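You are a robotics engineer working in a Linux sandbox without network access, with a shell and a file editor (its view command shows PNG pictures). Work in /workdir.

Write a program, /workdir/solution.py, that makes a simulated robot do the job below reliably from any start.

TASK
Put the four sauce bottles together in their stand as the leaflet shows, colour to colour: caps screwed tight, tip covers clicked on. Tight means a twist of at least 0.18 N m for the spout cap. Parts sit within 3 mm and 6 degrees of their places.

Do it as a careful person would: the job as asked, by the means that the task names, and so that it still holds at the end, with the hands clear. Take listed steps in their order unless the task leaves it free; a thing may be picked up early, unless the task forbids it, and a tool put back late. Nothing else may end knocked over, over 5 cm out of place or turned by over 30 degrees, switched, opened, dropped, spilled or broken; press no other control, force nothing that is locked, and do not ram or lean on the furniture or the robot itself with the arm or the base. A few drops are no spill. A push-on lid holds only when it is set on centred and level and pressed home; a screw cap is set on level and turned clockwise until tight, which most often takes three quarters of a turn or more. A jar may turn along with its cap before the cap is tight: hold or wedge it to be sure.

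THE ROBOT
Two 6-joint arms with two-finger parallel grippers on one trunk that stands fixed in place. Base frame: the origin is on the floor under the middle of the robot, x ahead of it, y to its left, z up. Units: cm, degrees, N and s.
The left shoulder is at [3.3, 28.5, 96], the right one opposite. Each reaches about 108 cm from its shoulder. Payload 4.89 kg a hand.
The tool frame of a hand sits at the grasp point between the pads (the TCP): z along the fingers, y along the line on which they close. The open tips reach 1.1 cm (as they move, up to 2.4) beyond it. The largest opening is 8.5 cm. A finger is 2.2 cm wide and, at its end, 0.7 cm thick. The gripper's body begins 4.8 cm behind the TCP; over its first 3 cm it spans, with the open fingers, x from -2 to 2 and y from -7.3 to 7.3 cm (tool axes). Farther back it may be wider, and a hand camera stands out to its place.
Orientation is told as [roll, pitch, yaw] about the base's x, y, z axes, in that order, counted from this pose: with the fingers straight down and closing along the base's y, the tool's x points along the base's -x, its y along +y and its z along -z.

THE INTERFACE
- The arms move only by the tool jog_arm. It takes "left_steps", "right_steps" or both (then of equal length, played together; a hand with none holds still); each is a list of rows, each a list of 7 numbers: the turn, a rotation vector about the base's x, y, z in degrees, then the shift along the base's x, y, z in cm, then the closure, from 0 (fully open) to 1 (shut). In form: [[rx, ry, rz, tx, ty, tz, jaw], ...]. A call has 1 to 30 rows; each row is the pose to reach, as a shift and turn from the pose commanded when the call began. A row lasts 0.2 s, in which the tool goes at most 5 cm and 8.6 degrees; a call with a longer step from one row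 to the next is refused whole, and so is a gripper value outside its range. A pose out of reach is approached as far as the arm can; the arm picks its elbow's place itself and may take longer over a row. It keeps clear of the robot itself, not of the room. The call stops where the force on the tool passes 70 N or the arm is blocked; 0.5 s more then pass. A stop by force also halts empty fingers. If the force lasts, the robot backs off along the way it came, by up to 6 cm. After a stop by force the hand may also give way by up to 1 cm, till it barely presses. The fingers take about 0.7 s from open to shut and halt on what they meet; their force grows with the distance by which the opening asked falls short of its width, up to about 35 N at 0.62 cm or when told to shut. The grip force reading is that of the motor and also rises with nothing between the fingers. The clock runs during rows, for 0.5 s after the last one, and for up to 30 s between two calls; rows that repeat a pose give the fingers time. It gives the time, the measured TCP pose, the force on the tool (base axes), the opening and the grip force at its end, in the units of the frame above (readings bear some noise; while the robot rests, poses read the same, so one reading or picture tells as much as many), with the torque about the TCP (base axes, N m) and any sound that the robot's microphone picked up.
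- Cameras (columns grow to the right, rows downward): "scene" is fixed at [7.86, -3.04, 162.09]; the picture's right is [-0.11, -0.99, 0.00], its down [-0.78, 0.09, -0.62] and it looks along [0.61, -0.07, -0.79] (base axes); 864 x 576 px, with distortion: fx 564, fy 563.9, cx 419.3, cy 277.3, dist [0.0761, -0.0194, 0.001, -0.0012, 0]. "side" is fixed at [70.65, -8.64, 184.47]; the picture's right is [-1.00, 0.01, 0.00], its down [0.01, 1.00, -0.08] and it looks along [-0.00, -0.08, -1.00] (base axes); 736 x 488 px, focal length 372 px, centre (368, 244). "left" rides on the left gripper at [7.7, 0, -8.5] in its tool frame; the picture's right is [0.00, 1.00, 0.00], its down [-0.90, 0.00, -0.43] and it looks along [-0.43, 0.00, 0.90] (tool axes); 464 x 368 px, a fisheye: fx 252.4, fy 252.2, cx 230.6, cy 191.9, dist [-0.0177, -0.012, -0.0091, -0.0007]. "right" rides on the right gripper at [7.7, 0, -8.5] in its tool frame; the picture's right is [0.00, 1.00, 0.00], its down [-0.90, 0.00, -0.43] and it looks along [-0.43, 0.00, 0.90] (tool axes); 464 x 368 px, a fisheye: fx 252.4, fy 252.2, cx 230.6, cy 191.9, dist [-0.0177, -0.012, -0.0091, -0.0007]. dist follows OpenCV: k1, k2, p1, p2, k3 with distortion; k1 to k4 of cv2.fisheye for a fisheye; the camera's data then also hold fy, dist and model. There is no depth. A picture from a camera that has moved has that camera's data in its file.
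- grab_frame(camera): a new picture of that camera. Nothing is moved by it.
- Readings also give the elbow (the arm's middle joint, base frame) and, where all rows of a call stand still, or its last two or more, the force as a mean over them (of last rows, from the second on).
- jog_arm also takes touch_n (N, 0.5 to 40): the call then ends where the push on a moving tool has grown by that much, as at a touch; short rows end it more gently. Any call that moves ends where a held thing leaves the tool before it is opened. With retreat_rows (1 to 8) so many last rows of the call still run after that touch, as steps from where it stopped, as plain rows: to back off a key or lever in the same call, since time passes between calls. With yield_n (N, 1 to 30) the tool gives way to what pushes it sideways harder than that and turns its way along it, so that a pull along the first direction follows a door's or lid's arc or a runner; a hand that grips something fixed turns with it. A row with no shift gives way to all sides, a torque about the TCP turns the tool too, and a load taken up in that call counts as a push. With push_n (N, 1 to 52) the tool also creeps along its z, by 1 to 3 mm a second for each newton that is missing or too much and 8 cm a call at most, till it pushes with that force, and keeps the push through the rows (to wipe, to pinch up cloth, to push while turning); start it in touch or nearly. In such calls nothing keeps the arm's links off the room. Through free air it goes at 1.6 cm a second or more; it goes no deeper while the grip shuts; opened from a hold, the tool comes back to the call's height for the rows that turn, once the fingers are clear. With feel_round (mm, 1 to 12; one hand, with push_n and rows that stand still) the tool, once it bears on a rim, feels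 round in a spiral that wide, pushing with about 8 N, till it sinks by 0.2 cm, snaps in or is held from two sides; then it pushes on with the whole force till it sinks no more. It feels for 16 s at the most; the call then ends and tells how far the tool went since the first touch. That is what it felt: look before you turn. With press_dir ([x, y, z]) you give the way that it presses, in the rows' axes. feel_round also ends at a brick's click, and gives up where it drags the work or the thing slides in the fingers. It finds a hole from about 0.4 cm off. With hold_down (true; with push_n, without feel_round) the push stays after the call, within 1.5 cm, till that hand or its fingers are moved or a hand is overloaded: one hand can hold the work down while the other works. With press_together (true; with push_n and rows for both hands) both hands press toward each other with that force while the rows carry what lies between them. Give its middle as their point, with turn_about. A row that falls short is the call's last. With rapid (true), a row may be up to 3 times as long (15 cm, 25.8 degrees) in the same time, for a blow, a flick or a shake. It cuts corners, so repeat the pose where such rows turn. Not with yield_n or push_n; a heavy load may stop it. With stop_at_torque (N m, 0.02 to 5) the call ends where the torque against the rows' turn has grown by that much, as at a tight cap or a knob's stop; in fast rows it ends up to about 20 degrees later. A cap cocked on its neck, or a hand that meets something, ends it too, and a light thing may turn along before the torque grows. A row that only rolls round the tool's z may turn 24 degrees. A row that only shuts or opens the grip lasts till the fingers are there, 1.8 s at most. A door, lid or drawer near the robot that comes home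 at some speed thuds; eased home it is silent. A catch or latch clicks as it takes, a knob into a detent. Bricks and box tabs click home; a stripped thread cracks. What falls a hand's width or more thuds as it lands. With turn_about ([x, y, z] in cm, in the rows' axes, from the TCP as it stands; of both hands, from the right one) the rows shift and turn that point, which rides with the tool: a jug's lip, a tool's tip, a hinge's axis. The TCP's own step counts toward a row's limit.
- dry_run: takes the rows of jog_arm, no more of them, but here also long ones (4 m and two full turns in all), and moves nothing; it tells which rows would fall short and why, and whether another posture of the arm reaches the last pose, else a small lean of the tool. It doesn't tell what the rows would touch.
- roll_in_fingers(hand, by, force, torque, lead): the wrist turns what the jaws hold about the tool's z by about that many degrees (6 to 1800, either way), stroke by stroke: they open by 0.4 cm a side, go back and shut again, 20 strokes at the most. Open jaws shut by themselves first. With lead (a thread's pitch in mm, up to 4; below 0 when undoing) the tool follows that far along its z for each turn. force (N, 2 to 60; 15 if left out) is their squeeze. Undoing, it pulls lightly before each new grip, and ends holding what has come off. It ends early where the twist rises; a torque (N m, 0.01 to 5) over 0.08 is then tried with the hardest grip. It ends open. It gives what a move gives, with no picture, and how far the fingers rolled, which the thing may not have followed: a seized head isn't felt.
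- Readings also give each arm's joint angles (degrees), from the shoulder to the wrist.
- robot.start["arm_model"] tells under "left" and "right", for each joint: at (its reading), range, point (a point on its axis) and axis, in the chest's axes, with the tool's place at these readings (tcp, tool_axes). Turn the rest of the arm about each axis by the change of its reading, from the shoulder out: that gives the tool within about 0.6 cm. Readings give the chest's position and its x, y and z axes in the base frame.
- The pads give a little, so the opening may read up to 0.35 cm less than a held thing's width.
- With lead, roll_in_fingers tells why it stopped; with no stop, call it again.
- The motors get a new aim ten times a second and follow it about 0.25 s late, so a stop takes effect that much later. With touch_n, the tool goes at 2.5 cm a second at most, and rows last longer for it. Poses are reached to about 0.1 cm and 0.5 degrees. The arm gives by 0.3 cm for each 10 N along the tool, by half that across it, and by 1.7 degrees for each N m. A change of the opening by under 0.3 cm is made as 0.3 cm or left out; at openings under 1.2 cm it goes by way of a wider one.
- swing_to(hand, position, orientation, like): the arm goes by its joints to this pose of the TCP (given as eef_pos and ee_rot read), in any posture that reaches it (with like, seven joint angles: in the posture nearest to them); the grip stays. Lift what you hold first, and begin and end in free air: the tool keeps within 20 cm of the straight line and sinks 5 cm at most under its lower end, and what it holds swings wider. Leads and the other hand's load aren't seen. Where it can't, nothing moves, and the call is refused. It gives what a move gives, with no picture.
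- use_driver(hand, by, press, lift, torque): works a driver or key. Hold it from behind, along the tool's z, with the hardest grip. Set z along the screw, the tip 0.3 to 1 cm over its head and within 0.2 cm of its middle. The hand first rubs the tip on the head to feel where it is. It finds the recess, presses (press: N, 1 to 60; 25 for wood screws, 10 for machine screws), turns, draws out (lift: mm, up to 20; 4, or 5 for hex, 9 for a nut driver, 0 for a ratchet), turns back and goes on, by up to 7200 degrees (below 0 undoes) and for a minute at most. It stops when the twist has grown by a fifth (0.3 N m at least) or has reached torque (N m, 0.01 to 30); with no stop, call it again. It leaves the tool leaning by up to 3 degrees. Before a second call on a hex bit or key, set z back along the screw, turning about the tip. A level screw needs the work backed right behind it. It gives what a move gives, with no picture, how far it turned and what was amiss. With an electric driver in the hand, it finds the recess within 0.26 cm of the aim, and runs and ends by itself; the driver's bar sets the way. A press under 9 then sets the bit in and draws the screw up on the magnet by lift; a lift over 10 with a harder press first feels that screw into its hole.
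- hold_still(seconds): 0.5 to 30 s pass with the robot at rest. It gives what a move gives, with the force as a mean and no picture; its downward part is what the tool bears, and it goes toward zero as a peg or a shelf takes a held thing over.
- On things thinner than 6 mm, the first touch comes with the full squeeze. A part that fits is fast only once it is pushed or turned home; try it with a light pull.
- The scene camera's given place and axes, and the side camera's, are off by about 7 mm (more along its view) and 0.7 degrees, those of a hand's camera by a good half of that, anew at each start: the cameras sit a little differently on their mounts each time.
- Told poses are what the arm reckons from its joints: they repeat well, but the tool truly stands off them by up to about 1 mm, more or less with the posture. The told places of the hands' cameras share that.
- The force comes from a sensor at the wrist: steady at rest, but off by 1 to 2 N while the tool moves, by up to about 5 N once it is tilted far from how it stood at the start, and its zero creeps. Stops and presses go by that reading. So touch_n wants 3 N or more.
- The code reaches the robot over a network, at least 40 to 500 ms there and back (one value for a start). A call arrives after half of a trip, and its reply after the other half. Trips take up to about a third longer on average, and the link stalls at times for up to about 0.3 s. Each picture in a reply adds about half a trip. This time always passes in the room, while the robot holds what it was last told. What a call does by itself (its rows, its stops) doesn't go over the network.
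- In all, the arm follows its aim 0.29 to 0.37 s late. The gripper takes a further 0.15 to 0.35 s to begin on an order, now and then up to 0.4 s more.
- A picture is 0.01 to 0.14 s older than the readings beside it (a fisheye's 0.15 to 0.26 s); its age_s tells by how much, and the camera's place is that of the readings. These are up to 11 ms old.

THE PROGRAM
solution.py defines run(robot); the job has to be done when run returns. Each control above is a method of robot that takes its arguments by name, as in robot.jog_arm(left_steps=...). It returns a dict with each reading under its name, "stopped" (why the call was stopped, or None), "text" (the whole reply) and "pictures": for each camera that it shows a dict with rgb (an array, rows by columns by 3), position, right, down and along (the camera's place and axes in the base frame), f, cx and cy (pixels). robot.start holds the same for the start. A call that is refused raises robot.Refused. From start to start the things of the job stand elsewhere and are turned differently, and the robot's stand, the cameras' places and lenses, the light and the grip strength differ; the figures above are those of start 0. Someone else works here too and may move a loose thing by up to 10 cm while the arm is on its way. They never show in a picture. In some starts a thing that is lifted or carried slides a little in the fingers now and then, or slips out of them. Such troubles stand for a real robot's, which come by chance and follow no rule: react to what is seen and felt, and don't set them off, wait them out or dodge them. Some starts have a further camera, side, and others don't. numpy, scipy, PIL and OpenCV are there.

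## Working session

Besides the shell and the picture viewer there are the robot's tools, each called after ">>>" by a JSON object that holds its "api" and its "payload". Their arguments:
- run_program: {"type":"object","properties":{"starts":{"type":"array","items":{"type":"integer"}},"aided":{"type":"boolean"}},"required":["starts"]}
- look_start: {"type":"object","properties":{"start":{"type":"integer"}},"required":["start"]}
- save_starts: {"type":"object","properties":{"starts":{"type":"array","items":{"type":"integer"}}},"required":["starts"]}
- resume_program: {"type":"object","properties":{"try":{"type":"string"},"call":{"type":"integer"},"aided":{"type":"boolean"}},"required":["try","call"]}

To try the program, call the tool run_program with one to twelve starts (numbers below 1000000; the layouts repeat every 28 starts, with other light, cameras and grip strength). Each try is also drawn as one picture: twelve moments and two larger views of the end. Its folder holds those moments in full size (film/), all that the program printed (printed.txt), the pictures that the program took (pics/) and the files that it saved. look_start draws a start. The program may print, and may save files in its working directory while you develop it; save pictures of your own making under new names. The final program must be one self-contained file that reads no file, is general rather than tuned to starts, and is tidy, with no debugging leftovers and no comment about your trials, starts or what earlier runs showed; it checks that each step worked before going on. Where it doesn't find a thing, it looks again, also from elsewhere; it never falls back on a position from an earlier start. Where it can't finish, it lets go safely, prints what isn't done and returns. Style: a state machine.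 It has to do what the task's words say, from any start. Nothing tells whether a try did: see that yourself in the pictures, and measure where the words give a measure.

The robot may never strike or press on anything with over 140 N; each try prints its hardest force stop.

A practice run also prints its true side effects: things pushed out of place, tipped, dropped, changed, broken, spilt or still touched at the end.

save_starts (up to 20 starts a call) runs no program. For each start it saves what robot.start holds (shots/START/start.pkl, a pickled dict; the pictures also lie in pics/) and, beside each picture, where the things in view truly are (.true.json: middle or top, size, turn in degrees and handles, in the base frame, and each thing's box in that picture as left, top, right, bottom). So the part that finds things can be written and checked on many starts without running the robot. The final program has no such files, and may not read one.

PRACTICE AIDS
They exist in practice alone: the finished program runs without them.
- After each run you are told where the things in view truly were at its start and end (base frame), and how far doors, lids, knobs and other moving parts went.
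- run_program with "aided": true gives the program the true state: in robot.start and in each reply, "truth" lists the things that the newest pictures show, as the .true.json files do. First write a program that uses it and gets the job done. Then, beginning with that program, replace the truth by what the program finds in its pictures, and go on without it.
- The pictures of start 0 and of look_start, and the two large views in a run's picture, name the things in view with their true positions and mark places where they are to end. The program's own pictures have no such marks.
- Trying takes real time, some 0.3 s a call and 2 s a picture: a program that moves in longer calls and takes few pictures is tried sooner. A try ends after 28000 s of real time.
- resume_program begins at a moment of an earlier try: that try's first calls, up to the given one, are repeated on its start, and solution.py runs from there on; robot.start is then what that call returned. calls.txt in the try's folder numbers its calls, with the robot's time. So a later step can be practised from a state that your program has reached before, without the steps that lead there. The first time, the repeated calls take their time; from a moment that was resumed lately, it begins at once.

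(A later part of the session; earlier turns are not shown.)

```bash
cd /workdir; cat dev/src/1_base* dev/src/2_parts*
```

```text
"""Put four sauce bottles together in their stand, colour to colour.

The program is a state machine (class Job). It surveys the table with the hand cameras and then
works through the leaflet: bottles, neck seals, drip valves, spout caps, tightening, tip covers.
Each part is looked at right before it is taken, again in the hand, and once more in its place.

Units are cm, degrees, N and N m. Places are in the robot's base frame unless told otherwise.
"""
from collections import Counter, namedtuple
from contextlib import suppress
from functools import lru_cache
from itertools import combinations, cycle, permutations, product
from math import acos, asin, atan2, cos, degrees, hypot, radians, sin, sqrt

import cv2
import numpy as np
from scipy.ndimage import map_coordinates
from scipy.optimize import least_squares, linear_sum_assignment
from scipy.spatial.transform import Rotation

HANDS = ("right", "left")
UP = np.array([0.0, 0.0, 1.0])
FLAT = np.array([1.0, 1.0, 0.0])


class Setback(Exception):
    """A step did not work; it may be tried again after a fresh look."""


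# ---------------------------------------------------------------------------------- geometry

def norm(v):
    return np.linalg.norm(v, axis=-1)


def unit(v):
    v = np.asarray(v, float)
    return v / (norm(v)[..., None] + 1e-12)


def heading(azimuth):
    return np.array([cos(radians(azimuth)), sin(radians(azimuth)), 0.0])


def azimuth_of(v):
    return degrees(atan2(v[1], v[0]))


def angle_between(a, b):
    return degrees(acos(np.clip(unit(a) @ unit(b), -1, 1)))


def turn(vector):
    """The rotation matrix of a rotation vector in degrees."""
    return cv2.Rodrigues(np.radians(np.asarray(vector, float)))[0]


def turn_vector(matrix):
    return Rotation.from_matrix(matrix).as_rotvec(degrees=True)


def swing(a, b):
    """The shortest rotation vector that takes direction a to direction b."""
    return unit(np.cross(a, b)) * angle_between(a, b)


def across(axis):
    """Two unit vectors at right angles to an axis and to each other."""
    first = unit(np.cross(axis, UP if abs(axis[2]) < 0.9 else [1.0, 0.0, 0.0]))
    return first, np.cross(axis, first)


def at_height(point, z):
    return np.array([point[0], point[1], z], float)


def grid(*ranges):
    """All points of a lattice, one per row."""
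    return np.stack(np.meshgrid(*ranges, indexing="ij"), -1).reshape(-1, len(ranges))


def span(half, step):
    return np.arange(-round(half / step), round(half / step) + 1) * step


def box_distance(offset, half):
    """The signed distance to a box, of points given from its middle along its axes."""
    excess = np.abs(offset) - half
    return norm(np.maximum(excess, 0)) + np.minimum(excess.max(-1), 0)


class Frame:
    """An origin with two level axes, u and v."""

    def __init__(self, origin, yaw):
        self.origin, self.yaw = np.asarray(origin, float), yaw
        self.u, self.v = heading(yaw), heading(yaw + 90)
        self.axes = np.array([self.u, self.v, UP])

    def point(self, local):
        return self.origin + np.asarray(local, float) @ self.axes

    def local(self, points):
        return (points - self.origin) @ self.axes.T


# --------------------------------------------------------------------------------- the robot

FINGERS_DOWN = np.diag([-1.0, 1.0, -1.0])
FULL_OPENING = 8.53
PAD_HALF_WIDTH, PAD_THICKNESS, PAD_LENGTH = 1.1, 0.7, 3.75
ARM_BASE = {"right": np.array([6.0, -42.0, 96.0]), "left": np.array([6.0, 42.0, 96.0])}
UPPER_ARM, FOREARM, WRIST_SIDE, WRIST_STEP, WRIST_TO_TCP = 42.5, 39.2, 13.4, 10.0, 24.2
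JOINT_RANGE = np.array([[-165, 165], [-90, 107], [14, 159], [-61, 268], [20, 160], [-171, 171]])
CAMERA_PLACE = np.array([7.7, 0.0, -8.5])
CAMERA_AXES = Rotation.from_matrix(np.array([[0, 1, 0], [-0.902, 0, -0.4316], [-0.4316, 0, 0.902]]).T).as_matrix()

Posture = namedtuple("Posture", "joints balls")


class Pose(namedtuple("Pose", "position rotation")):
    def shifted(self, offset):
        return Pose(self.position + offset, self.rotation)

    def turned(self, vector, about):
        return Pose(about + turn(vector) @ (self.position - about), turn(vector) @ self.rotation)

    def gap(self, other):
        """The distance and the angle to another pose."""
        return norm(other.position - self.position), norm(turn_vector(other.rotation @ self.rotation.T))

    @property
    def lean(self):
        return angle_between(self.rotation[:, 2], -UP)

    @property
    def eye(self):
        return self.position + self.rotation @ CAMERA_PLACE


def aim(yaw, lean=0.0, toward=0.0):
    """A tool orientation: fingers down and turned by yaw, then leant toward an azimuth."""
    return turn(np.cross(heading(toward), UP) * lean) @ turn(UP * yaw) @ FINGERS_DOWN


def reach_of_tips(opening):
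    """How far the finger tips stand beyond the TCP at an opening."""
    return sqrt(5.75 ** 2 - (opening / 2 - 0.55) ** 2) - 3.3


def posture(hand, position, rotation):
    """The joint angles of a pose and balls that fill the arm; None if it is out of reach."""
    side = 1 if hand == "right" else -1
    base, forward = ARM_BASE[hand], rotation[:, 2]
    wrist = position - WRIST_TO_TCP * forward - base
    radius = hypot(wrist[0], wrist[1])
    if radius < 25:
        return None
    pan = atan2(wrist[1], wrist[0]) - side * asin(WRIST_SIDE / radius)
    out, lateral = np.array([cos(pan), sin(pan), 0]), np.array([-sin(pan), cos(pan), 0])
    pitch = atan2(-(forward @ out), -forward[2])
    step = cos(pitch) * out - sin(pitch) * UP
    inner = wrist - WRIST_STEP * step
    ahead, above = inner @ out, inner[2]
    bend = (ahead ** 2 + above ** 2 - UPPER_ARM ** 2 - FOREARM ** 2) / (2 * UPPER_ARM * FOREARM)
    if abs(bend) > 1:
        return None
    elbow = acos(bend)
    lift = atan2(ahead, above) - atan2(FOREARM * sin(elbow), UPPER_ARM + FOREARM * cos(elbow))
    joints = np.degrees([side * pan, lift, elbow, lift + elbow - pitch, acos(side * forward @ lateral),
                         atan2(side * step @ rotation[:, 1], -step @ rotation[:, 0])])
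    if (joints < JOINT_RANGE[:, 0]).any() or (joints > JOINT_RANGE[:, 1]).any():
        return None
    end = ahead * out + above * UP
    knee = UPPER_ARM * (sin(lift) * out + cos(lift) * UP)
    centres = [wrist - 5 * step, inner, inner - 3 * step, (inner + end) / 2, end - 3 * side * lateral,
               end, end + (knee - end) / 6, end + (knee - end) / 3]
    return Posture(joints, np.c_[base + np.array(centres), np.full(len(centres), 4.8)])


def pose_of(hand, joints):
    """The pose that joint angles give."""
    side = 1 if hand == "right" else -1
    lift, elbow, fold, tilt, roll = np.radians(joints[1:])
    out, lateral, pitch = heading(side * joints[0]), heading(side * joints[0] + 90), lift + elbow - fold
    step = cos(pitch) * out - sin(pitch) * UP
    forward = side * cos(tilt) * lateral - sin(tilt) * (sin(pitch) * out + cos(pitch) * UP)
    x_axis = -cos(roll) * step - side * sin(roll) * np.cross(forward, step)
    wrist = sum(length * (sin(angle) * out + cos(angle) * UP) for length, angle in ((UPPER_ARM, lift),
                                                                                  (FOREARM, lift + elbow)))
    wrist += ARM_BASE[hand] + side * WRIST_SIDE * lateral + WRIST_STEP * step
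    return Pose(wrist + WRIST_TO_TCP * forward, np.array([x_axis, np.cross(forward, x_axis), forward]).T)


@lru_cache(maxsize=64)
def hand_balls(opening):
    """Balls (x, y, z, radius) in the tool frame that outline the hand at an opening."""
    inner, tip = opening / 2, reach_of_tips(opening)
    finger = [(x, inner + y, tip - back, 0.0) for x in (-PAD_HALF_WIDTH, 0, PAD_HALF_WIDTH)
              for y, back in ((0, 0), (0.7, 0), (0, 1.2), (1.3, 0.65), (0, 2.4), (1.3, 1.8), (1.3, 3))]
    for x in (-0.8, 0.8):
        finger += [(x, inner + 1.0, tip - 4.9, 1.0), (x, (inner + 2.3) / 2, tip / 2 - 6.5, 1.1)]
        for share in (0, 0.33, 0.67, 1):
            finger.append((x * 0.8, (1 - share) * (inner + 2.45) + share * 6.3,
                           (1 - share) * (tip - 5.1) - share * 8.4, 0.8))
    finger += [(0, 1.2, -6.5, 1.8), (0, 3.2, -8.7, 1.8)]
    body = [(0, 0, z, 4.1) for z in (-13, -16, -19, -22, -25, -27)]
    body += [(0, 0, -9, 2.2), (2.6, 0, -11.3, 1.3), (5.2, 0, -11.5, 1.0), (8.1, 0, -10, 1.9),
             (-4.3, 0.7, -9.7, 1.8), (-4.3, -0.7, -9.7, 1.8), (-4.2, 0, -11.3, 2.0)]
    return np.array(finger + [(x, -y, z, r) for x, y, z, r in finger] + body)


def placed(balls, position, rotation):
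    """Balls of the tool frame in the base frame."""
    return np.c_[position + balls[:, :3] @ rotation.T, balls[:, 3]]


# --------------------------------------------------------------------------------- the parts

class Shape:
    """A solid of revolution, given by its outline as (radius, height) corners."""

    STEP, BORDER = 0.04, 1.0

    def __init__(self, outline):
        self.outline = np.array(outline, float)
        self.radius, self.height = self.outline.max(0)
        self.size = hypot(self.radius, self.height / 2)
        radii = np.arange(0, self.radius + self.BORDER, self.STEP)
        heights = np.arange(-self.BORDER, self.height + self.BORDER, self.STEP)
        closed = self.outline
        if closed[0, 0] == 0:
            closed = np.vstack([closed[1:-1], closed[-2:0:-1] * [-1, 1]])
        closed = closed.astype(np.float32)
        self.field = np.array([[-cv2.pointPolygonTest(closed, (r, h), True) for h in heights] for r in radii])
        self.limit = np.array([[0, -self.BORDER], [radii[-1], heights[-1]]])

    def distance(self, radius, height):
        """The signed distance to the surface."""
        r, h = np.minimum(radius, self.limit[1, 0]), np.clip(height, *self.limit[:, 1])
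        inside = map_coordinates(self.field, [r / self.STEP, (h + self.BORDER) / self.STEP], order=1, mode="nearest")
        return inside + np.hypot(radius - r, height - h)


BOTTLE_RADIUS, BOTTLE_HEIGHT, SHOULDER, NECK_RADIUS, MOUTH_RADIUS = 2.5, 13.0, 11.2, 1.7, 1.45
LABEL_BAND = (5.7, 9.7)
SEAL_RADIUS, SEAL_CORD = 2.05, 0.25
SHAPES = {
    "bottle": Shape([(0, 0), (BOTTLE_RADIUS, 0), (BOTTLE_RADIUS, SHOULDER), (NECK_RADIUS, SHOULDER),
                     (NECK_RADIUS, BOTTLE_HEIGHT), (0, BOTTLE_HEIGHT)]),
    "seal": Shape([(SEAL_RADIUS + SEAL_CORD * cos(a), SEAL_CORD + SEAL_CORD * sin(a))
                   for a in np.radians(np.arange(0, 360, 45))]),
    "valve": Shape([(0, 0), (1.42, 0), (1.42, 0.6), (1.75, 0.6), (1.75, 0.85), (0.6, 0.85), (0.6, 1.7),
                    (0.33, 1.95), (0, 1.95)]),
    "cap": Shape([(0, 0), (2.21, 0), (2.21, 2.2), (1.6, 2.74), (1.22, 2.74), (0.57, 4.6), (0.33, 4.6), (0.33, 5.4),
                  (0, 5.5)]),
    "cover": Shape([(0, 0), (0.66, 0), (0.66, 1.48), (0.47, 1.8), (0, 1.8)]),
}
SHAPES["head"] = Shape([(0, 0), (SEAL_RADIUS + 0.1, 0), (SEAL_RADIUS + SEAL_CORD, SEAL_CORD),
                        *(SHAPES["cap"].outline[1:] + [0, 2 * SEAL_CORD])])  # a cap with the seal under it
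SAUCES = ("brown", "yellow", "red", "green")
SEATS = {"bottle": 0.0, "seal": 11.2, "valve": 12.35, "cap": 11.7, "cover": 16.3}  # bases over the cup's floor

TABLE_TOP, TABLE_DEPTH = 72.0, 76.0
TRAY_FLOOR, TRAY_RIM, RIB_TOP, RIB_HALF = 72.6, 73.5, 73.4, (1.4, 2.8)
RIM_INSET, RIM_HALF_WIDTH = 0.35, 0.5
STAND_HALF, CUP_FLOOR, CUP_RIM, CUP_RADII = np.array([14.4, 5.0, 2.4]), 73.0, 76.8, (2.65, 2.9)
CUPS = np.array([[u, 0.7, 0.0] for u in (-10.65, -3.55, 3.55, 10.65)])
STAND_LABELS = np.array([[u, -4.16, 2.2] for u in (-10.59, -3.53, 3.53, 10.59)])
LABEL_HALF, LABEL_LEAN = (3.28, 1.0), 18.0
LEAFLET_WIDTH, LEAFLET_LENGTH, LEAFLET_LEAN, LEAFLET_FOOT = 42.0, 30.0, 25.0, 20.0


def colour_of(kind, sauce):
    return {"seal": "black", "valve": "blue"}.get(kind, sauce)


class Part:
    """A part with its middle and its axis, which points up once the part is in its place."""

    def __init__(self, kind, colour, middle, axis=UP):
        self.kind, self.colour, self.shape = kind, colour, SHAPES[kind]
        self.middle, self.axis = np.array(middle, float), unit(axis)

    def __str__(self):
        return f"{self.colour} {self.kind}"

    def moved(self, middle, axis=None):
        return Part(self.kind, self.colour, middle, self.axis if axis is None else axis)

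    def carried(self, position, rotation):
        """The part that is given in a tool's frame, in the base frame."""
        return self.moved(position + rotation @ self.middle, rotation @ self.axis)

    def relative_to(self, position, rotation):
        return self.moved(rotation.T @ (self.middle - position), rotation.T @ self.axis)

    def point(self, height):
        """The point on the axis at a height over the part's own base."""
        return self.middle + self.axis * (height - self.shape.height / 2)

    @property
    def top(self):
        return self.point(self.shape.height)

    @property
    def tilt(self):
        return angle_between(self.axis, UP)

    @property
    def lowest(self):
        radii, heights = self.shape.outline.T
        slope = sqrt(max(0.0, 1 - self.axis[2] ** 2))
        return self.point(0)[2] + (heights * self.axis[2] - radii * slope).min()

    def resting_on(self, floor):
        return self.moved(self.middle + UP * (floor - self.lowest))

    def distance(self, points):
        offset = points - self.point(0)
        height = offset @ self.axis
        return self.shape.distance(np.sqrt(np.maximum((offset ** 2).sum(-1) - height ** 2, 0)), height)

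    def miss(self, origin, rays):
        """By how much each ray passes the part's coloured surface; below zero where it meets it."""
        if self.kind == "bottle":
            return self.miss_label(origin, rays)
        along = (rays @ (self.middle - origin))[:, None]
        for count, half in ((21, self.shape.size), (9, self.shape.size / 10)):
            along = along + np.linspace(-half, half, count)
            distance = self.distance(origin + along[..., None] * rays[:, None])
            along = np.take_along_axis(along, distance.argmin(1)[:, None], 1)
        return distance.min(1)

    def miss_label(self, origin, rays):
        offset, rise = origin - self.point(np.mean(LABEL_BAND)), rays @ self.axis
        sideways = rays - rise[:, None] * self.axis
        slope = norm(sideways) + 1e-9
        nearest = -(sideways @ offset) / slope ** 2
        radius = norm(offset - (offset @ self.axis) * self.axis + nearest[:, None] * sideways)
        entry = nearest - np.sqrt(np.maximum(BOTTLE_RADIUS ** 2 - radius ** 2, 0.05)) / slope
        beyond = (np.abs(offset @ self.axis + entry * rise) - np.ptp(LABEL_BAND) / 2) * slope
        return np.maximum(radius - BOTTLE_RADIUS + 0.07, beyond)

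    def circles(self, rings, count):
        """Points on circles round the axis, each circle given as (radius, height)."""
        first, second = across(self.axis)
        angles = np.linspace(0, 2 * np.pi, count, endpoint=False)[:, None]
        return np.array([self.point(h) + r * (first * np.cos(angles) + second * np.sin(angles)) for r, h in rings])

    def balls(self):
        """Points on the outline, as balls without a radius."""
        rings = [(r, h) for r, h in self.shape.outline if r > 0]
        if self.kind == "bottle":
            rings += [(self.shape.radius, h) for h in (2.5, 5, 7.5)]
        return np.pad(self.circles(rings, 8).reshape(-1, 3), ((0, 0), (0, 1)))


class Room:
    """What is known of the table and of the things on it."""

    def __init__(self):
        self.table = None
        self.table_width = None
        self.stand = None
        self.order = None
        self.leaflet = None
        self.trays = []
        self.ribs = []
        self.loose = []
        self.fitted = {}
        self.failed_grasps = []

    @property
    def parts(self):
        return self.loose + list(self.fitted.values())

    def cup(self, colour):
        return at_height(self.stand.point(CUPS[self.order.index(colour)]), CUP_FLOOR)

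    def seat(self, kind, sauce):
        """A part as it sits once it is fitted."""
        bottle = self.fitted.get(("bottle", sauce))
        foot = at_height(bottle.middle, CUP_FLOOR) if bottle else self.cup(sauce)
        return Part(kind, colour_of(kind, sauce), foot + UP * (SEATS[kind] + SHAPES[kind].height / 2))

    def stack(self, sauce):
        return [part for (_, name), part in self.fitted.items() if name == sauce]

    def move_stand(self, stand):
        """Take over a new place of the stand; what stands in it has gone along if it has really moved."""
        if self.stand and norm(stand.point(CUPS) - self.stand.point(CUPS)).max() > 0.25:
            for part in self.fitted.values():
                part.middle = stand.point(self.stand.local(part.middle))
        self.stand = stand

    def move_stack(self, sauce, point):
        for part in self.stack(sauce):
            part.middle = at_height(point, part.middle[2])

    def floor_under(self, points):
        on_tray = sum((np.abs(frame.local(points)[..., :2]) < half).all(-1) for frame, half in self.trays)
        return TABLE_TOP + (TRAY_FLOOR - TABLE_TOP) * (on_tray > 0)

    def inside_table(self, points):
        """How far points lie inside the table's outline."""
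        half = np.array([self.table_width, TABLE_DEPTH]) / 2
        return -box_distance(self.table.local(points)[..., :2] - half, half)

    def to_walls(self, points):
        local = self.table.local(points)
        return np.minimum(self.table_width - local[..., 0], TABLE_DEPTH - local[..., 1])

    def to_leaflet(self, points):
        u, v, z = np.moveaxis(self.leaflet.local(points), -1, 0)
        lean = radians(LEAFLET_LEAN)
        excess = np.stack([np.abs(u) - LEAFLET_WIDTH / 2, np.maximum(z * sin(lean) - v * cos(lean), v - LEAFLET_FOOT),
                           z - LEAFLET_LENGTH * cos(lean)], -1)
        return norm(np.maximum(excess, 0)) + np.minimum(excess.max(-1), 0)

    def to_stand(self, points):
        local = self.stand.local(points)
        return np.minimum(box_distance(local - [0, 0, 1.6], [*STAND_HALF[:2], 1.6]),
                          box_distance(local - [0, CUPS[0, 1], STAND_HALF[2]], [13.6, CUP_RADII[1], STAND_HALF[2]]))

    def to_ground(self, points):
        """The distance to the table top, the trays and their ribs."""
        height = points[..., 2]
        nearest = height - TABLE_TOP
        for frame, half in self.trays:
            outside = box_distance(frame.local(points)[..., :2], half)
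            for beside, top in ((outside, TRAY_FLOOR), (np.abs(outside + RIM_INSET) - RIM_HALF_WIDTH, TRAY_RIM)):
                over = height - top
                nearest = np.minimum(nearest, np.hypot(np.maximum(beside, 0), np.maximum(over, 0))
                                     + np.minimum(np.maximum(beside, over), 0))
        for frame in self.ribs:
            nearest = np.minimum(nearest, box_distance(frame.local(points), [*RIB_HALF, RIB_TOP - TABLE_TOP - 0.1]))
        return nearest

    def to_steps(self, points):
        """The level distance to the table's edge, the trays' rims and the ribs."""
        nearest = [self.inside_table(points)]
        nearest += [np.abs(box_distance(frame.local(points)[..., :2], half) + RIM_INSET) - RIM_HALF_WIDTH
                    for frame, half in self.trays]
        nearest += [box_distance(frame.local(points)[..., :2], RIB_HALF) for frame in self.ribs]
        return np.min(nearest, 0)

    def to_things(self, points, skip=()):
        """The distance to walls, leaflet, stand and parts, less a margin for what is known only roughly."""
        nearest = np.minimum(np.minimum(self.to_walls(points), self.to_leaflet(points)) - 0.4, self.to_stand(points))
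        for part in self.parts:
            near = norm(points - part.middle) < part.shape.size + 8
            if part not in skip and near.any():
                nearest[near] = np.minimum(nearest[near], part.distance(points[near]))
        return nearest

    def hides(self, eye, point, skip=()):
        """Whether the leaflet, the stand or a bottle with its parts is in the line of sight to a point."""
        small = [part for part in self.loose if part.kind != "bottle"]
        line = np.linspace(eye, point + unit(eye - point), 80)
        return bool((np.minimum(self.to_things(line, [*skip, *small]), 9)[self.to_walls(line) > 1] < 0.3).any())
```

```bash
cd /workdir; cat dev/src/3_vision* dev/src/4_survey*
```

```text
# ------------------------------------------------------------------------------------ vision

# Straight stretches of the fully open gripper's outline (tool frame, the side y > 0), and how
# many points are taken along each.
GRIPPER_EDGES = (
    ((0.92, 4.33, 0.83), (0.94, 4.90, 0.86), 3), ((-1.13, 4.26, 1.03), (0.87, 4.25, 1.03), 5),
    ((-1.16, 4.26, -2.58), (-1.18, 4.26, 0.72), 7), ((0.68, 5.52, -0.95), (0.79, 5.50, -2.64), 4),
    ((0.73, 6.09, -3.25), (0.80, 6.52, -3.49), 3), ((1.17, 7.28, -4.47), (1.16, 7.10, -6.00), 6),
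    ((1.14, 0.71, -4.98), (1.15, 1.26, -4.99), 4), ((1.08, 1.55, -5.17), (1.02, 1.56, -5.35), 2),
)
HUES = {"red": (-20, 10), "brown": (10, 35), "yellow": (35, 70), "green": (100, 162), "teal": (162, 200),
        "blue": (200, 235)}
WIDEST_VIEW = 56.0

Blob = namedtuple("Blob", "ray solid_angle border wholeness")


def sample(image, pixels):
    return map_coordinates(image, [pixels[..., 1], pixels[..., 0]], order=1, mode="nearest")


def morph(mask, operation, size):
    return cv2.morphologyEx(mask.astype(np.uint8), operation, np.ones((size, size), np.uint8)) > 0


def borders(mask):
    return [line[:, 0] for line in cv2.findContours(mask.astype(np.uint8), cv2.RETR_EXTERNAL, cv2.CHAIN_APPROX_NONE)[0]]


def steepest(layers, spots, outward, reach):
    """Near each spot, along its outward direction: the place of the steepest edge, and that edge's step."""
    steps = span(reach, 0.25)
    profile = np.dstack([sample(layer, spots[:, None] + steps[:, None] * outward[:, None]) for layer in layers])
    rise, steps = profile[:, 6:] - profile[:, :-6], steps[3:-3]
    rise = norm(rise) if len(layers) > 1 else rise[..., 0]
    weight = np.maximum(rise - rise.max(1, keepdims=True) / 2, 0) * (np.abs(steps - steps[rise.argmax(1), None]) < 2)
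    return spots + outward * (weight @ steps / (weight.sum(1) + 1e-9))[:, None], rise.max(1)


class Lens:
    """The fisheye of a hand camera, and how it truly sits on its mount."""

    def __init__(self, picture):
        self.focal = np.array([picture["f"], picture.get("fy", picture["f"])])
        self.centre = np.array([picture["cx"], picture["cy"]])
        self.bend = picture["dist"]
        self.size = np.array(picture["rgb"].shape[1::-1])
        self.mount = np.zeros(6)
        self.white = np.ones(3, np.float32)
        pixels = np.dstack(np.meshgrid(*map(np.arange, self.size)))
        self.field = self.rays(pixels)[..., 2] > cos(radians(WIDEST_VIEW))
        self.field[[0, -1]] = self.field[:, [0, -1]] = False

    def stretch(self, angle):
        return angle * (1 + sum(k * angle ** (2 * n + 2) for n, k in enumerate(self.bend)))

    def rays(self, pixels):
        offset, angles = (pixels - self.centre) / self.focal, np.linspace(0, 1.35, 400)
        angle = np.interp(norm(offset), self.stretch(angles), angles)[..., None]
        return np.concatenate([unit(offset) * np.sin(angle), np.cos(angle)], -1)

    def project(self, points):
        """Pixels of points in the camera's own frame."""
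        radius = norm(points[..., :2]) + 1e-9
        angle = np.minimum(np.arctan2(radius, points[..., 2]), 1.35)
        return self.centre + self.focal * points[..., :2] * (self.stretch(angle) / radius)[..., None]

    def project_tool(self, points, mount=None):
        """Pixels of points in the tool frame."""
        mount = self.mount if mount is None else mount
        return self.project(((points - CAMERA_PLACE) @ CAMERA_AXES - mount[:3]) @ turn(mount[3:]))

    def calibrate(self, pictures):
        """Find the mount from the open gripper's outline, and the colour cast from grey things."""
        pixels = np.concatenate([p["rgb"][20:230:3, 60:400:3].reshape(-1, 3) for p in pictures]).astype(float)
        brightest = pixels.max(1)
        grey = pixels[(pixels.min(1) > 0.78 * brightest) & (brightest > 80) & (brightest < 240)]
        self.white = np.median(grey / grey.mean(1, keepdims=True), 0).astype(np.float32)

        image = np.max([p["rgb"].mean(-1) for p in pictures], 0)
        points, ways = [], []
        for (start, end, count), side in product(GRIPPER_EDGES, (1, -1)):
            start, end = np.multiply(start, [1, side, 1]), np.multiply(end, [1, side, 1])
            points += [start + (end - start) * (n + 0.5) / count for n in range(count)]
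            ways += [(end - start) * side] * count
        points = np.array(points)
        tangents = unit(self.project_tool(points + 1e-3 * np.array(ways)) - self.project_tool(points))
        outward = tangents[:, ::-1] * [1, -1]

        def contrast(mount):
            spots = self.project_tool(points, mount)
            return (sample(image, spots + 3 * outward) - sample(image, spots - 3 * outward)).mean()

        mount = max(grid(span(1, 0.1), span(1, 0.1), span(1.2, 0.3), [0], [0], [0]), key=contrast)
        for reach in (6, 4, 3):
            edges, steps = steepest([image], self.project_tool(points, mount), outward, reach)
            clear = (steps > 12) & (edges[:, 1] < self.size[1] - 4)

            def errors(trial):
                return np.r_[((self.project_tool(points, trial) - edges) * outward).sum(1)[clear], trial[3:] * 0.8]

            mount = least_squares(errors, mount, loss="soft_l1", f_scale=0.4).x
        self.mount = mount

    def gripper_mask(self, opening):
        """The pixels that the hand's own fingers and palm cover."""
        inner, tip = opening / 2, reach_of_tips(opening)
        pad = grid([-1.1, 0, 1.1], [inner, inner + 0.7], [tip - 0.1, tip - 2, tip - 4])
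        backing = grid([-1.0, 1.0], [inner + 0.7, inner + 1.35], [tip - 0.6, tip - 2, tip - 4])
        links = np.vstack([grid([-1.9, 1.9], [inner + 0.2, inner + 1.5, inner + 3.2], [tip - 4.1]),
                           grid([-1.9, 1.9], [1.0, 4.0, 7.2], [-8.0])])
        palm = grid([-1.5, 1.5], [-3.2, -1.6, 0], [-4.8, -7.5])
        mask = np.zeros(self.size[::-1], np.uint8)
        for corners, side in product((pad, backing, links, palm), (1, -1)):
            hull = cv2.convexHull(self.project_tool(corners * [1, side, 1]).round().astype(np.int32))
            cv2.fillConvexPoly(mask, hull, 1)
        return morph(mask, cv2.MORPH_DILATE, 3)


class View:
    """A hand camera's picture, with its pixels sorted by colour."""

    def __init__(self, picture, lens, opening):
        told = Rotation.from_matrix(np.array([picture["right"], picture["down"], picture["along"]]).T).as_matrix()
        self.lens = lens
        self.origin = picture["position"] + told @ lens.mount[:3]
        self.axes = told @ turn(lens.mount[3:])
        self.open = lens.field & ~lens.gripper_mask(opening)
        self.rgb = cv2.GaussianBlur(picture["rgb"].astype(np.float32), (0, 0), 0.6) / lens.white
        hue, saturation, value = cv2.split(cv2.cvtColor(self.rgb, cv2.COLOR_RGB2HSV))
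        hue = (hue + 30) % 360 - 30
        self.layers = np.sqrt(np.moveaxis(self.rgb, -1, 0))
        self.light = np.log(self.rgb[..., 1:].mean(-1) + 12)
        self.chroma = saturation * value / 100
        self.tints, self.colours, self.known_blobs = {}, {}, {}
        for name, (low, high) in HUES.items():
            self.tints[name] = (hue >= low) & (hue < high) & self.open & (saturation > 0.11)
            tinted = self.tints[name] & (saturation > 0.16) & (self.chroma > 0.04)
            strong = morph(tinted & (saturation > 0.3) & (self.chroma > 0.09), cv2.MORPH_OPEN, 2)
            self.colours[name] = morph(strong, cv2.MORPH_DILATE, 5) & tinted

    def project(self, points):
        return self.lens.project((points - self.origin) @ self.axes)

    def rays(self, pixels):
        return self.lens.rays(pixels) @ self.axes.T

    def under(self, mask, pixels):
        pixels = np.clip(pixels.round().astype(int), 0, self.lens.size - 1)
        return mask[pixels[..., 1], pixels[..., 0]]

    def shows(self, points, colour=None):
        """Whether points lie in the open part of the picture, and on a colour if one is given."""
        return self.under(self.colours[colour] if colour else self.open, self.project(points))

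    def scale(self, point):
        """Centimetres per pixel at a point."""
        return norm(point - self.origin) / self.lens.focal[0]

    def on_level(self, rays, z):
        return self.origin + rays * ((z - self.origin[2]) / np.minimum(rays[..., 2], -0.05))[..., None]

    def blobs(self, colour):
        if colour not in self.known_blobs:
            mask = morph(morph(self.colours[colour], cv2.MORPH_CLOSE, 3), cv2.MORPH_OPEN, 3)
            self.known_blobs[colour] = [self.blob(border) for border in borders(mask)]
        return self.known_blobs[colour]

    def blob(self, border, reach=3):
        """The blob whose border runs along the steepest edges close to a closed line of pixels."""
        free = self.under(self.open, border[:, None] + grid([-1, 0, 1], [-1, 0, 1])).all(1)
        outward = unit(np.roll(border, -2, 0) - np.roll(border, 2, 0))[:, ::-1] * [-1, 1]
        border = steepest(self.layers, border + 0.3 * outward, outward, reach)[0]
        moments = cv2.moments(border.astype(np.float32))
        middle = np.array([moments["m10"], moments["m01"]]) / max(moments["m00"], 1e-6)
        return Blob(self.rays(middle), moments["m00"] / self.lens.focal.prod(), self.rays(border[free]), free.mean())

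    def silhouette(self, part):
        """The pixels that a part would cover."""
        mask = np.zeros(self.open.shape, np.uint8)
        circles = self.project(part.circles(part.shape.outline, 24)).round().astype(np.int32)
        for pair in zip(circles, circles[1:]):
            cv2.fillConvexPoly(mask, cv2.convexHull(np.vstack(pair)), 1)
        return mask


# ------------------------------------------------------------- finding things by their edges

def edge(start, end, step, count=24):
    """A pattern of point pairs along a line: the first of each is brighter and lies a step off it."""
    points = np.linspace(start, end, count)
    return np.array([points + step, points - step])


def ring(bright, dark, count=32):
    """A pattern of point pairs on two circles."""
    ways = np.array([heading(360 * n / count) for n in range(count)])
    return np.array([ways * bright, ways * dark])


def contrast(views, pairs, layer="light", limit=9.0):
    """The mean step between the paired points of patterns (..., 2, count, 3)."""
    total = seen = 0
    for view in views:
        pixels = view.project(pairs)
        shown = view.under(view.open, pixels).all(-2)
        values = sample(getattr(view, layer), pixels)
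        total = total + (np.clip(values[..., 0, :] - values[..., 1, :], -limit, limit) * shown).sum(-1)
        seen = seen + shown.sum(-1)
    return total / np.maximum(seen, 0.6 * pairs.shape[-2])


def search(pattern, score, frame, ranges, rounds=2):
    """The frame, shifted and turned within ranges of (half, step) for u, v and yaw, where a pattern scores best."""
    halves, steps = np.array(ranges, float).T
    best = np.zeros(3)
    for _ in range(rounds + 1):
        trials = best + grid(*map(span, halves, steps))
        shape = (-1,) + (1,) * (pattern.ndim - 1)
        flat = (pattern[..., 0] + 1j * pattern[..., 1]) * np.exp(1j * np.radians(trials[:, 2])).reshape(shape)
        flat += (trials[:, 0] + 1j * trials[:, 1]).reshape(shape)
        scores = score(frame.point(np.stack(np.broadcast_arrays(flat.real, flat.imag, pattern[..., 2]), -1)))
        best = trials[scores.argmax()]
        halves, steps = np.minimum(halves, steps), steps / 3
    return Frame(frame.point([*best[:2], 0]), frame.yaw + best[2]), scores.max()


FIXED = (0, 1)
LABEL_UPWARD = np.array([0, sin(radians(LABEL_LEAN)), cos(radians(LABEL_LEAN))])
LABEL_SPOTS = STAND_LABELS[:, None] + np.array([[u, 0, 0] + LABEL_UPWARD * w
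                                                 for u in np.linspace(-2.8, 2.8, 5) for w in (-0.6, 0.6)])


def label_cover(views, spots):
    """For the spots (..., 4, count, 3) of the stand's labels: how well each colour covers each label."""
    cover = []
    for colour in SAUCES:
        shares = [view.under(view.tints[colour], view.project(spots)).mean(-1) for view in views]
        cover.append(np.sort(shares, 0)[-2:].mean(0))
    return np.stack(cover, -1)


def find_stand(views, order=None):
    """The stand's frame and the order of its colours, from the row of labels; None if it is not in view."""
    orders = np.array([[SAUCES.index(name) for name in names] for names in ([order] if order else permutations(SAUCES))])
    pitch, guesses = STAND_LABELS[1, 0] - STAND_LABELS[0, 0], []
    for view in views:
        spots = [(colour, view.on_level(blob.ray, TABLE_TOP + STAND_LABELS[0, 2]))
                 for colour in SAUCES for blob in view.blobs(colour)]
        for (first, a), (second, b) in combinations(spots, 2):
            if first != second and abs(norm(a - b) - pitch) < 1.0:
                yaw = azimuth_of(b - a if np.cross(b - a, a)[2] > 0 else a - b)
                between = Frame(at_height((a + b) / 2, TABLE_TOP), yaw)
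                guesses += [Frame(between.point([n * pitch, -STAND_LABELS[0, 1], 0]), yaw) for n in (-1, 0, 1)]
    if not guesses:
        return None

    def score(spots):
        return label_cover(views, spots)[..., range(4), orders].mean(-1).max(-1)

    guess = guesses[score(np.array([frame.point(LABEL_SPOTS) for frame in guesses])).argmax()]
    stand = search(LABEL_SPOTS, score, guess, [(0.9, 0.3), (0.9, 0.3), (4, 2)], rounds=0)[0]
    cover = label_cover(views, stand.point(LABEL_SPOTS))[range(4), orders]
    best = cover.sum(1).argmax()
    if (np.sort(cover[best])[:2] < (0 if order else 0.35, 0.55)).any():
        return None
    return refine_stand(views, stand), [SAUCES[n] for n in orders[best]]


def refine_stand(views, stand):
    """The stand's frame, to a fraction of a pixel, from the borders of its labels."""
    gap = 1.3 * min(view.scale(stand.origin) for view in views)
    borders = []
    for label, side in product(STAND_LABELS, (1, -1)):
        long_side = label + side * LABEL_HALF[1] * LABEL_UPWARD + [[-2.8, 0, 0], [2.8, 0, 0]]
        short_side = label + [side * LABEL_HALF[0], 0, 0] + np.outer((-0.5, 0.5), LABEL_UPWARD)
        borders += [edge(*long_side, -side * gap * unit([0, 1, 0.4]), 5), edge(*short_side, [-side * gap, 0, 0], 3)]
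    return search(np.concatenate(borders, 1), lambda pairs: contrast(views, pairs, "chroma"), stand,
                  [(3.0, 0.15), (0.6, 0.15), (1.5, 0.75)])[0]


def find_table(views, stand):
    """The table's frame, at its front left corner, and its width up to the wall."""
    def score(pairs):
        return contrast(views, pairs, limit=0.5)

    front = search(edge([-35, 0, 0], [35, 0, 0], [0, 0.5, 0]), score, Frame(stand.point([0, -22, 0]), stand.yaw),
                   [FIXED, (14, 0.5), (30, 1.0)], rounds=1)[0]
    table = search(edge([0, 2, 0], [0, 45, 0], [0.5, 0, 0]), score, Frame(front.point([-44, 0, 0]), front.yaw),
                   [(16, 0.4), FIXED, FIXED], rounds=1)[0]
    seam = np.concatenate([edge([side, 1, 0], [side, 60, 0], [side, 0, 0], 60) for side in (0.6, -0.6)], 1)
    wall = search(seam, lambda pairs: contrast(views, pairs, limit=0.1), Frame(table.point([97, 0, 0]), table.yaw),
                  [(7, 0.25), FIXED, FIXED], rounds=1)[0]
    return table, table.local(wall.origin)[0]


def find_leaflet(views, table, width):
    """The frame at the middle of the leaflet's lower edge."""
    def score(pairs):
        return contrast(views, pairs, limit=0.25)

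    half, upward = LEAFLET_WIDTH / 2, np.array([0, sin(radians(LEAFLET_LEAN)), cos(radians(LEAFLET_LEAN))])
    foot = edge([-15, 0, 0], [15, 0, 0], [0, 0.35, 0], 20)
    sides = [edge([side * half, 0, 0] + upward, [side * half, 0, 0] + 10 * upward, [-side * 0.35, 0, 0], 8)
             for side in (1, -1)]
    leaflet = Frame(table.point([width / 2 - 4, 47, 0]), table.yaw)
    leaflet = search(foot, score, leaflet, [FIXED, (11, 0.35), (21, 1.5)], rounds=1)[0]
    return search(np.concatenate([foot] + sides, 1), score, leaflet, [(16, 0.35), FIXED, FIXED], rounds=1)[0]


MAP_STEP = 0.2


def table_map(room, z):
    """A lattice of points over the table, as rows and columns."""
    columns, rows = np.meshgrid(np.arange(0, room.table_width, MAP_STEP), np.arange(0, TABLE_DEPTH, MAP_STEP))
    return room.table.point(np.dstack([columns, rows, np.full_like(rows, z - TABLE_TOP)]))


def find_trays(views, room):
    spots = table_map(room, TRAY_RIM)
    teal = sum(view.shows(spots, "teal").astype(int) for view in views)
    seen = sum(view.shows(spots).astype(int) for view in views)
    mask = morph(teal > 0.5 * seen, cv2.MORPH_OPEN, 5).astype(np.uint8)
    trays = []
    for contour in cv2.findContours(mask, cv2.RETR_EXTERNAL, cv2.CHAIN_APPROX_SIMPLE)[0]:
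        middle, size, yaw = cv2.minAreaRect(contour)
        if min(size) * MAP_STEP > 12:
            frame = Frame(room.table.point([*np.multiply(middle, MAP_STEP), 0]), room.table.yaw + yaw)
            trays.append((frame, np.multiply(size, MAP_STEP / 2)))
    return trays


def ring_map(view, spots, bright, dark):
    """For each spot of a lattice: how much brighter than a dark circle the bright circles are, all round."""
    pixels = view.project(spots)
    light, reach = sample(view.light, pixels), round(max(*bright, dark) / MAP_STEP) + 1
    steps = []
    for radius in bright:
        for sector in np.split(ring(radius, dark, 36), 6, axis=1):
            kernel = np.zeros((2 * reach + 1, 2 * reach + 1), np.float32)
            for circle, sign in zip((sector[..., :2] / MAP_STEP).round().astype(int) + reach, (1, -1)):
                np.add.at(kernel, tuple(circle.T), sign / len(circle))
            steps.append(cv2.filter2D(light, -1, kernel))
    shown = morph(view.under(view.open, pixels), cv2.MORPH_ERODE, 2 * reach - 3)
    return np.sort(steps, 0)[1] * shown


def peaks(scores, spots, least, apart):
    """The spots with the highest scores, best first."""
    found, scores = [], scores.copy()
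    while scores.max() > least and len(found) < 25:
        found.append(spots[np.unravel_index(scores.argmax(), scores.shape)])
        scores[norm(spots - found[-1]) < apart] = 0
    return found


def find_seals(views, room):
    """Dark rings that lie on the ribs, the trays or the table."""
    found = []
    for floor in (RIB_TOP, TABLE_TOP + 0.3):
        spots = table_map(room, floor + SEAL_CORD)
        scores = np.sort([ring_map(view, spots, (1.2, 2.9), SEAL_RADIUS) for view in views], 0)[-2:].mean(0)
        for spot in peaks(scores * (room.to_stand(spots) > 1.5), spots, 0.17, 3.5):
            if all(norm(spot - seal.middle) > 3.5 for seal in found):
                found.append(Part("seal", "black", spot))
    return found


def bottle_wall(view, foot, heights):
    """Pixels of the side of a standing bottle that faces a camera, a row for each height; None if not in view."""
    facing = unit((view.origin - foot) * FLAT)
    rim = np.array([foot + BOTTLE_RADIUS * facing @ turn(UP * angle) for angle in span(56, 14)])
    pixels = view.project(np.array([rim + UP * height for height in heights]))
    steep = angle_between(view.origin - foot - UP * LABEL_BAND[1], UP) < 10
    return None if steep or not view.under(view.open, pixels).all() else pixels


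def label_evidence(views, foot):
    """How much darker than its body the label of a bottle that stands here is, and how well each colour covers it."""
    steps, covers = [], [np.zeros(4)]
    for view in views:
        pixels = bottle_wall(view, foot, (LABEL_BAND[0] + 0.8, LABEL_BAND[1] - 0.8, 3.0, 4.2, 11.0))
        if pixels is not None:
            pale = np.log(sample(view.rgb.min(-1), pixels) + 12).mean(1)
            steps.append(np.clip(min(pale[2:4].mean(), pale[4]) - pale[:2].mean(), 0, 0.4))
            covers.append([view.under(view.colours[colour], pixels[:2]).mean() for colour in SAUCES])
    return sum(steps) / max(len(steps), 2), np.sort(covers, 0)[-2:].mean(0)


def find_bottles(views, room):
    """Bottles that stand outside the stand: a dark mouth in a white ring, with a label below."""
    feet = table_map(room, TABLE_TOP)
    feet[..., 2] = room.floor_under(feet)
    rings = np.array([ring_map(view, feet + UP * BOTTLE_HEIGHT, (NECK_RADIUS,), 1.15) for view in views])
    scores = rings.clip(0, 0.3).sum(0) / np.maximum((rings != 0).sum(0), 2.5) * (room.to_stand(feet) > 2)
    likely = []
    for foot in peaks(scores, feet, 0.04, 2.5):
        step, cover = label_evidence(views, foot)
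        likely.append((scores[norm(feet - foot) == 0][0] * step * 10 * (cover + 0.1), foot))
    if not likely:
        return []
    fitness = np.array([fitness for fitness, _ in likely])
    return [Part("bottle", SAUCES[colour], likely[n][1] + UP * BOTTLE_HEIGHT / 2)
            for n, colour in zip(*linear_sum_assignment(np.sqrt(fitness), maximize=True)) if fitness[n, colour] > 0.02]
```

```bash
cd /workdir; cat dev/src/5_fits*
```

```text
# ----------------------------------------------------------- finding things by their colours

# For each kind: the tilts at which it comes to rest (with a cost for the rare ones), the height of the
# middle of its outline over its base, and the least and the most area of that outline.
RESTS = {"bottle": {0: 0, 90: 0}, "valve": {0: 0, 143: 3, 180: 6}, "cap": {0: 0, 90: 0, 121: 0},
         "cover": {90: 0, 0: 0, 180: 0.5}}
BULK = {"bottle": 7.7, "valve": 0.7, "cap": 1.8, "head": 2.3, "cover": 0.9}
AREAS = {"bottle": (12.0, 27.0), "valve": (3.5, 14.0), "cap": (9.0, 25.0), "cover": (1.2, 4.5)}
LEAST_COVERAGE = {"bottle": 0.0, "valve": 0.88, "cap": 0.7}
LYING_HEIGHT = {"bottle": 3.8, "valve": 0.8, "cap": 2.0, "cover": 0.7}

Fit = namedtuple("Fit", "part cost error")
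LOOSEST_FIT = 1.8  # the mean distance in pixels between a part's outline and its edges in the picture
UNLIKELY = 6.0  # the cost of taking it that a part leans on a rim, or has slid in the fingers


def sightings(view, room, kind, colour):
    """Spots where a picture shows a blob of a part's colour and size that no known tall thing explains."""
    spots = []
    for blob in view.blobs(colour):
        spot = view.on_level(blob.ray, TABLE_TOP + LYING_HEIGHT[kind])
        spot = view.on_level(blob.ray, room.floor_under(spot) + LYING_HEIGHT[kind])
        least, most = AREAS[kind]
        if (least < blob.solid_angle * norm(spot - view.origin) ** 2 < most and blob.wholeness > 0.75
                and room.inside_table(spot) > 0 and not room.hides(view.origin, spot)):
            spots.append(spot)
    return spots


def find_parts(views, room, kind, colour, count):
    """Up to count loose parts of a kind and colour, the ones that are seen best."""
    spots = [(spot, 1 / view.scale(spot)) for view in views for spot in sightings(view, room, kind, colour)]
    found = []
    while spots and len(found) < count:
        places, weights = map(np.array, zip(*spots))
        near = norm(places[:, None] - places) < 1.5
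        group = near[(near @ weights).argmax()]
        spot = np.average(places[group], 0, weights[group])
        spots = [entry for entry in spots if norm(entry[0] - spot) > 2.5]
        if not any(other.colour == colour and other.distance(spot[None])[0] < 0.3 for other in room.parts):
            fit = fit_resting(Part(kind, colour, spot), spot, views, room)
            if fit and fit.error < 1.2:
                found.append(fit.part)
    return found


def outlines(part, spot, views):
    """For each picture that shows a part's colour about a spot: the rays along the border of that colour."""
    sights = []
    reach = (3.4 if part.kind == "bottle" else hypot(part.shape.radius, part.shape.height - BULK[part.kind])) + 0.8
    for view in views:
        way, distance = unit(spot - view.origin), norm(spot - view.origin)
        blobs = [blob for blob in view.blobs(part.colour) if len(blob.border) > 8
                 and (norm(blob.border - way) * distance < reach).mean() > 0.3]
        if blobs:
            blob = max(blobs, key=lambda blob: blob.solid_angle)
            rays = blob.border[norm(blob.border - way) * distance < reach]
            sights.append((view, rays[::len(rays) // 60 + 1]))
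    return sights


def adjust(part, sights, expectation, inner_weight=1.0):
    """Shift and tilt a part until its outline runs along the rays, within what is expected of it."""
    first, second = across(part.axis)

    def trial(change):
        return part.moved(part.middle + change[:3], part.axis + change[3] * first + change[4] * second)

    def misses(candidate):
        pixels = [candidate.miss(view.origin, rays) / view.scale(part.middle) for view, rays in sights]
        return [np.maximum(miss, miss * inner_weight) for miss in pixels]

    def errors(change):
        candidate = trial(change - 1)
        weighted = [np.sign(miss) * np.sqrt(np.log1p(2 * miss ** 2) * 25 / max(len(miss), 25)) for miss in misses(candidate)]
        return np.concatenate(weighted + [expectation(candidate)])

    result = least_squares(errors, np.ones(5), diff_step=3e-3, max_nfev=20, ftol=1e-3,
                           x_scale=[1, 1, 1, 0.4, 0.4])
    fitted = trial(result.x - 1)
    return Fit(fitted, result.cost, np.minimum(np.abs(np.concatenate(misses(fitted))), 4).mean())


def snap(part, views, expectation):
    """Fit a part to the edges next to its outline; None if the outline is not in view."""
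    fit = None
    for reach in (4, 3):
        edges = [(view, view.blob(border, reach).border) for view in views for border in borders(view.silhouette(part))]
        edges = [(view, rays[::len(rays) // 80 + 1]) for view, rays in edges if len(rays) > 8]
        if edges:
            fit = adjust(part, edges, expectation)
            part = fit.part
    return fit


def match(part, sights, expectation):
    """Fit a part to the border of its colour, which gloss and shade may eat into, and then to the edges next to it."""
    rough = adjust(part, sights, expectation, inner_weight=0.4)
    fine = part.kind != "bottle" and snap(rough.part, [view for view, _ in sights], expectation) or rough
    return Fit(fine.part, fine.cost + rough.cost, max(fine.error, rough.error))


def close_to(part, shift, tilt, axes=np.eye(3), cost=0.0):
    """The expectation that a part keeps its pose, give or take shifts and tilts along some axes."""
    return lambda candidate: np.r_[(candidate.middle - part.middle) @ axes / shift,
                                   (candidate.axis - part.axis) @ axes / np.radians(tilt), sqrt(2 * cost)]


def coverage(part, views):
    """The share of a part's silhouette that shows its colour."""
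    inside = [view.tints[part.colour][(view.silhouette(part) > 0) & view.open] for view in views]
    return sum(pixels.sum() for pixels in inside) / max(sum(map(len, inside)), 1)


def confirm(part, views, expectation):
    """A part whose colour runs into that of other things, by its edges alone; None if they do not fit."""
    fit = snap(part, views, expectation)
    return fit.part if fit and fit.error < LOOSEST_FIT and coverage(fit.part, views) > 0.45 else None


def doubt(part, views):
    """A cost for a pose that the outline cannot tell from another: a valve shows a dark slit only on its top."""
    cost = 0.0
    for view in views:
        pixel = view.scale(part.top)
        if part.kind == "valve" and pixel < 0.085 and angle_between(view.origin - part.top, part.axis) < 60:
            blur = 0.12 / pixel
            smooth = cv2.GaussianBlur(view.light, (0, 0), blur)
            xx, yy, xy = (cv2.Sobel(smooth, -1, *orders) for orders in ((2, 0), (0, 2), (1, 1)))
            dip = ((xx + yy) / 2 - np.hypot((xx - yy) / 2, xy)) * 25 * blur ** 2
            near_top = view.project(part.top) + grid(span(0.3, 0.05), span(0.3, 0.05)) / pixel
            cost += 4 * (1.7 - min(sample(dip, near_top).max(), 4))
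    return cost


def fit_resting(part, spot, views, room):
    """The pose of a part that rests on the table or a tray about a spot; None if no picture shows it."""
    views = sorted((view for view in views if view.shows(spot) and not room.hides(view.origin, spot, [part])),
                   key=lambda view: view.scale(spot))[:3]
    sights = outlines(part, spot, views)
    if not sights:
        return None
    floor, fits = room.floor_under(spot), []
    centres = (spot, sights[0][0].on_level(sights[0][1].mean(0), floor + LYING_HEIGHT[part.kind]))
    for tilt, rarity in RESTS[part.kind].items():
        def at_rest(candidate, tilt=radians(tilt), rarity=rarity):
            axis = sin(tilt) * unit(candidate.axis * FLAT) + cos(tilt) * UP
            return np.r_[(candidate.lowest - floor) / 0.05, (candidate.axis - axis) / 0.02, sqrt(2 * rarity)]

        guesses = []
        for centre, azimuth in product(centres, range(0, 360, 20) if tilt % 180 else (0,)):
            axis = sin(radians(tilt)) * heading(azimuth) + cos(radians(tilt)) * UP
            guesses.append(part.moved(centre + axis * (part.shape.height / 2 - BULK[part.kind]), axis).resting_on(floor))
        guesses.sort(key=lambda guess: sum(np.abs(guess.miss(view.origin, rays)).mean() for view, rays in sights))
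        fits.append(match(guesses[0], sights, at_rest))
        first = fits[-1].part
        if tilt == 90:
            fits.append(match(first.moved(first.middle, -first.axis), sights, at_rest))
        elif tilt % 180:
            fits.append(match(next(guess for guess in guesses if guess.axis * FLAT @ first.axis < 0), sights, at_rest))

    def cost(fit):
        return fit.cost + doubt(fit.part, views)

    fits = sorted((fit._replace(part=fit.part.resting_on(floor)) for fit in fits), key=cost)
    if part.kind != "bottle" and room.to_steps(fits[0].part.middle) < part.shape.size:
        fits += [match(fit.part, sights, close_to(fit.part, (1.0, 1.0, 0.3), 15.0, cost=UNLIKELY)) for fit in fits]
    return min(fits, key=cost)


def fit_expected(part, views, *expectations):
    """The pose of a part that meets one of some expectations best; None if no picture shows it about there."""
    sights = outlines(part, part.point(BULK[part.kind]), views)
    if not sights:
        return None
    fit = min((match(part, sights, expectation) for expectation in expectations), key=lambda fit: fit.cost)
    return fit.part if fit.error < LOOSEST_FIT else None


# Circular edges, each (radius, 1 if it is brighter outside else -1).
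MOUTH_EDGES = ((MOUTH_RADIUS, 1),)
SEAL_EDGES = ((SEAL_RADIUS + SEAL_CORD, 1), (SEAL_RADIUS - SEAL_CORD, -1))
FLANGE_EDGES, FLANGE_HEIGHT = ((SHAPES["valve"].radius, -1),), 0.75


def fit_ring(views, centre, edges, reach, layer="light", limit=0.6):
    """The centre of level circular edges, and their contrast."""
    gap = max(0.08, 1.2 * min(view.scale(centre) for view in views))
    pattern = np.concatenate([ring(radius + side * gap, radius - side * gap) for radius, side in edges], 1)
    frame, score = search(pattern, lambda pairs: contrast(views, pairs, layer, limit), Frame(centre, 0),
                          [(reach, gap), (reach, gap), FIXED])
    return frame.origin, score


def find_mouth(views, expected):
    """The middle of a standing bottle's mouth; None if it is not about where it is expected."""
    centre, score = fit_ring(views, expected, MOUTH_EDGES, 1.0)
    return centre if score > 0.1 else None


def find_flange(views, valve):
    """The middle of a fitted valve's flange; None if it is not about where it is expected."""
    centre, score = fit_ring(views, valve.point(FLANGE_HEIGHT), FLANGE_EDGES, 1.0, "chroma", 2.0)
    return centre if score > 0.15 else None


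def refit(part, views, room):
    """A loose part as close pictures show it; None if it is not there."""
    if part.kind == "seal":
        centre, score = max((fit_ring(views, at_height(part.middle, floor + SEAL_CORD), SEAL_EDGES, 1.0)
                             for floor in (RIB_TOP, room.floor_under(part.middle))), key=lambda found: found[1])
        return part.moved(centre) if score > 0.15 else None
    if part.kind == "bottle" and part.tilt < 10:
        mouth = find_mouth(views, part.top)
        return None if mouth is None else part.moved(at_height(mouth, part.middle[2]))
    if part.lowest > CUP_RIM:
        return fit_expected(part, views, close_to(part, 0.5, 12.0))
    fit = fit_resting(part, part.point(BULK[part.kind]), views, room)
    if fit and fit.error < LOOSEST_FIT:
        return fit.part
    return confirm(part, views, close_to(part, (0.2, 0.2, 0.05), (6.0, 6.0, 1.0)))


def refit_held(part, view, tool_axes):
    """A part between the pads, along which it may have slid and about whose line it may have turned."""
    if part.kind == "seal":
        centre, score = fit_ring([view], part.middle, SEAL_EDGES, 0.6)
        return part.moved(centre) if score > 0.1 else None
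    sight = unit(part.middle - view.origin)
    steady = close_to(part, (0.12, 0.04, 0.02), (1.5, 0.7, 1.5),
                      np.array([np.cross(tool_axes[:, 1], sight), tool_axes[:, 1], sight]).T)
    slid = close_to(part, (0.3, 0.04, 0.7), (15.0, 0.7, 15.0), tool_axes, UNLIKELY)
    seen = fit_expected(part, [view], steady, slid)
    if part.kind == "cover":
        return seen or confirm(part, [view], steady)
    return seen if seen and coverage(seen, [view]) >= LEAST_COVERAGE[part.kind] else None


def locate_fitted(part, view):
    """A point on the axis of a fitted part; None if it is not about where it is expected."""
    if part.kind == "bottle":
        return find_mouth([view], part.top)
    if part.kind == "seal":
        centre, score = fit_ring([view], part.middle, SEAL_EDGES, 0.4)
        return centre if score > 0.15 else None
    if part.kind == "valve":
        return find_flange([view], part)
    if part.kind == "cap":
        head = Part("head", part.colour, part.middle - UP * SEAL_CORD)
        seen = fit_expected(head, [view], close_to(head, (0.5, 0.5, 0.02), 0.3))
        return seen and seen.middle
    return part.middle if coverage(part, [view]) > 0.4 else None


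def detect(views, room, kind, colour, count):
    """Up to count loose parts of a kind and colour that are not known yet."""
    if kind == "seal":
        found = find_seals(views, room)
    elif kind == "bottle":
        found = [bottle for bottle in find_bottles(views, room) if bottle.colour == colour]
    else:
        found = []
    found = [part for part in found if all(norm(part.middle - other.middle) > 3 for other in room.parts)]
    return found[:count] if found or kind == "seal" else find_parts(views, room, kind, colour, count)
```

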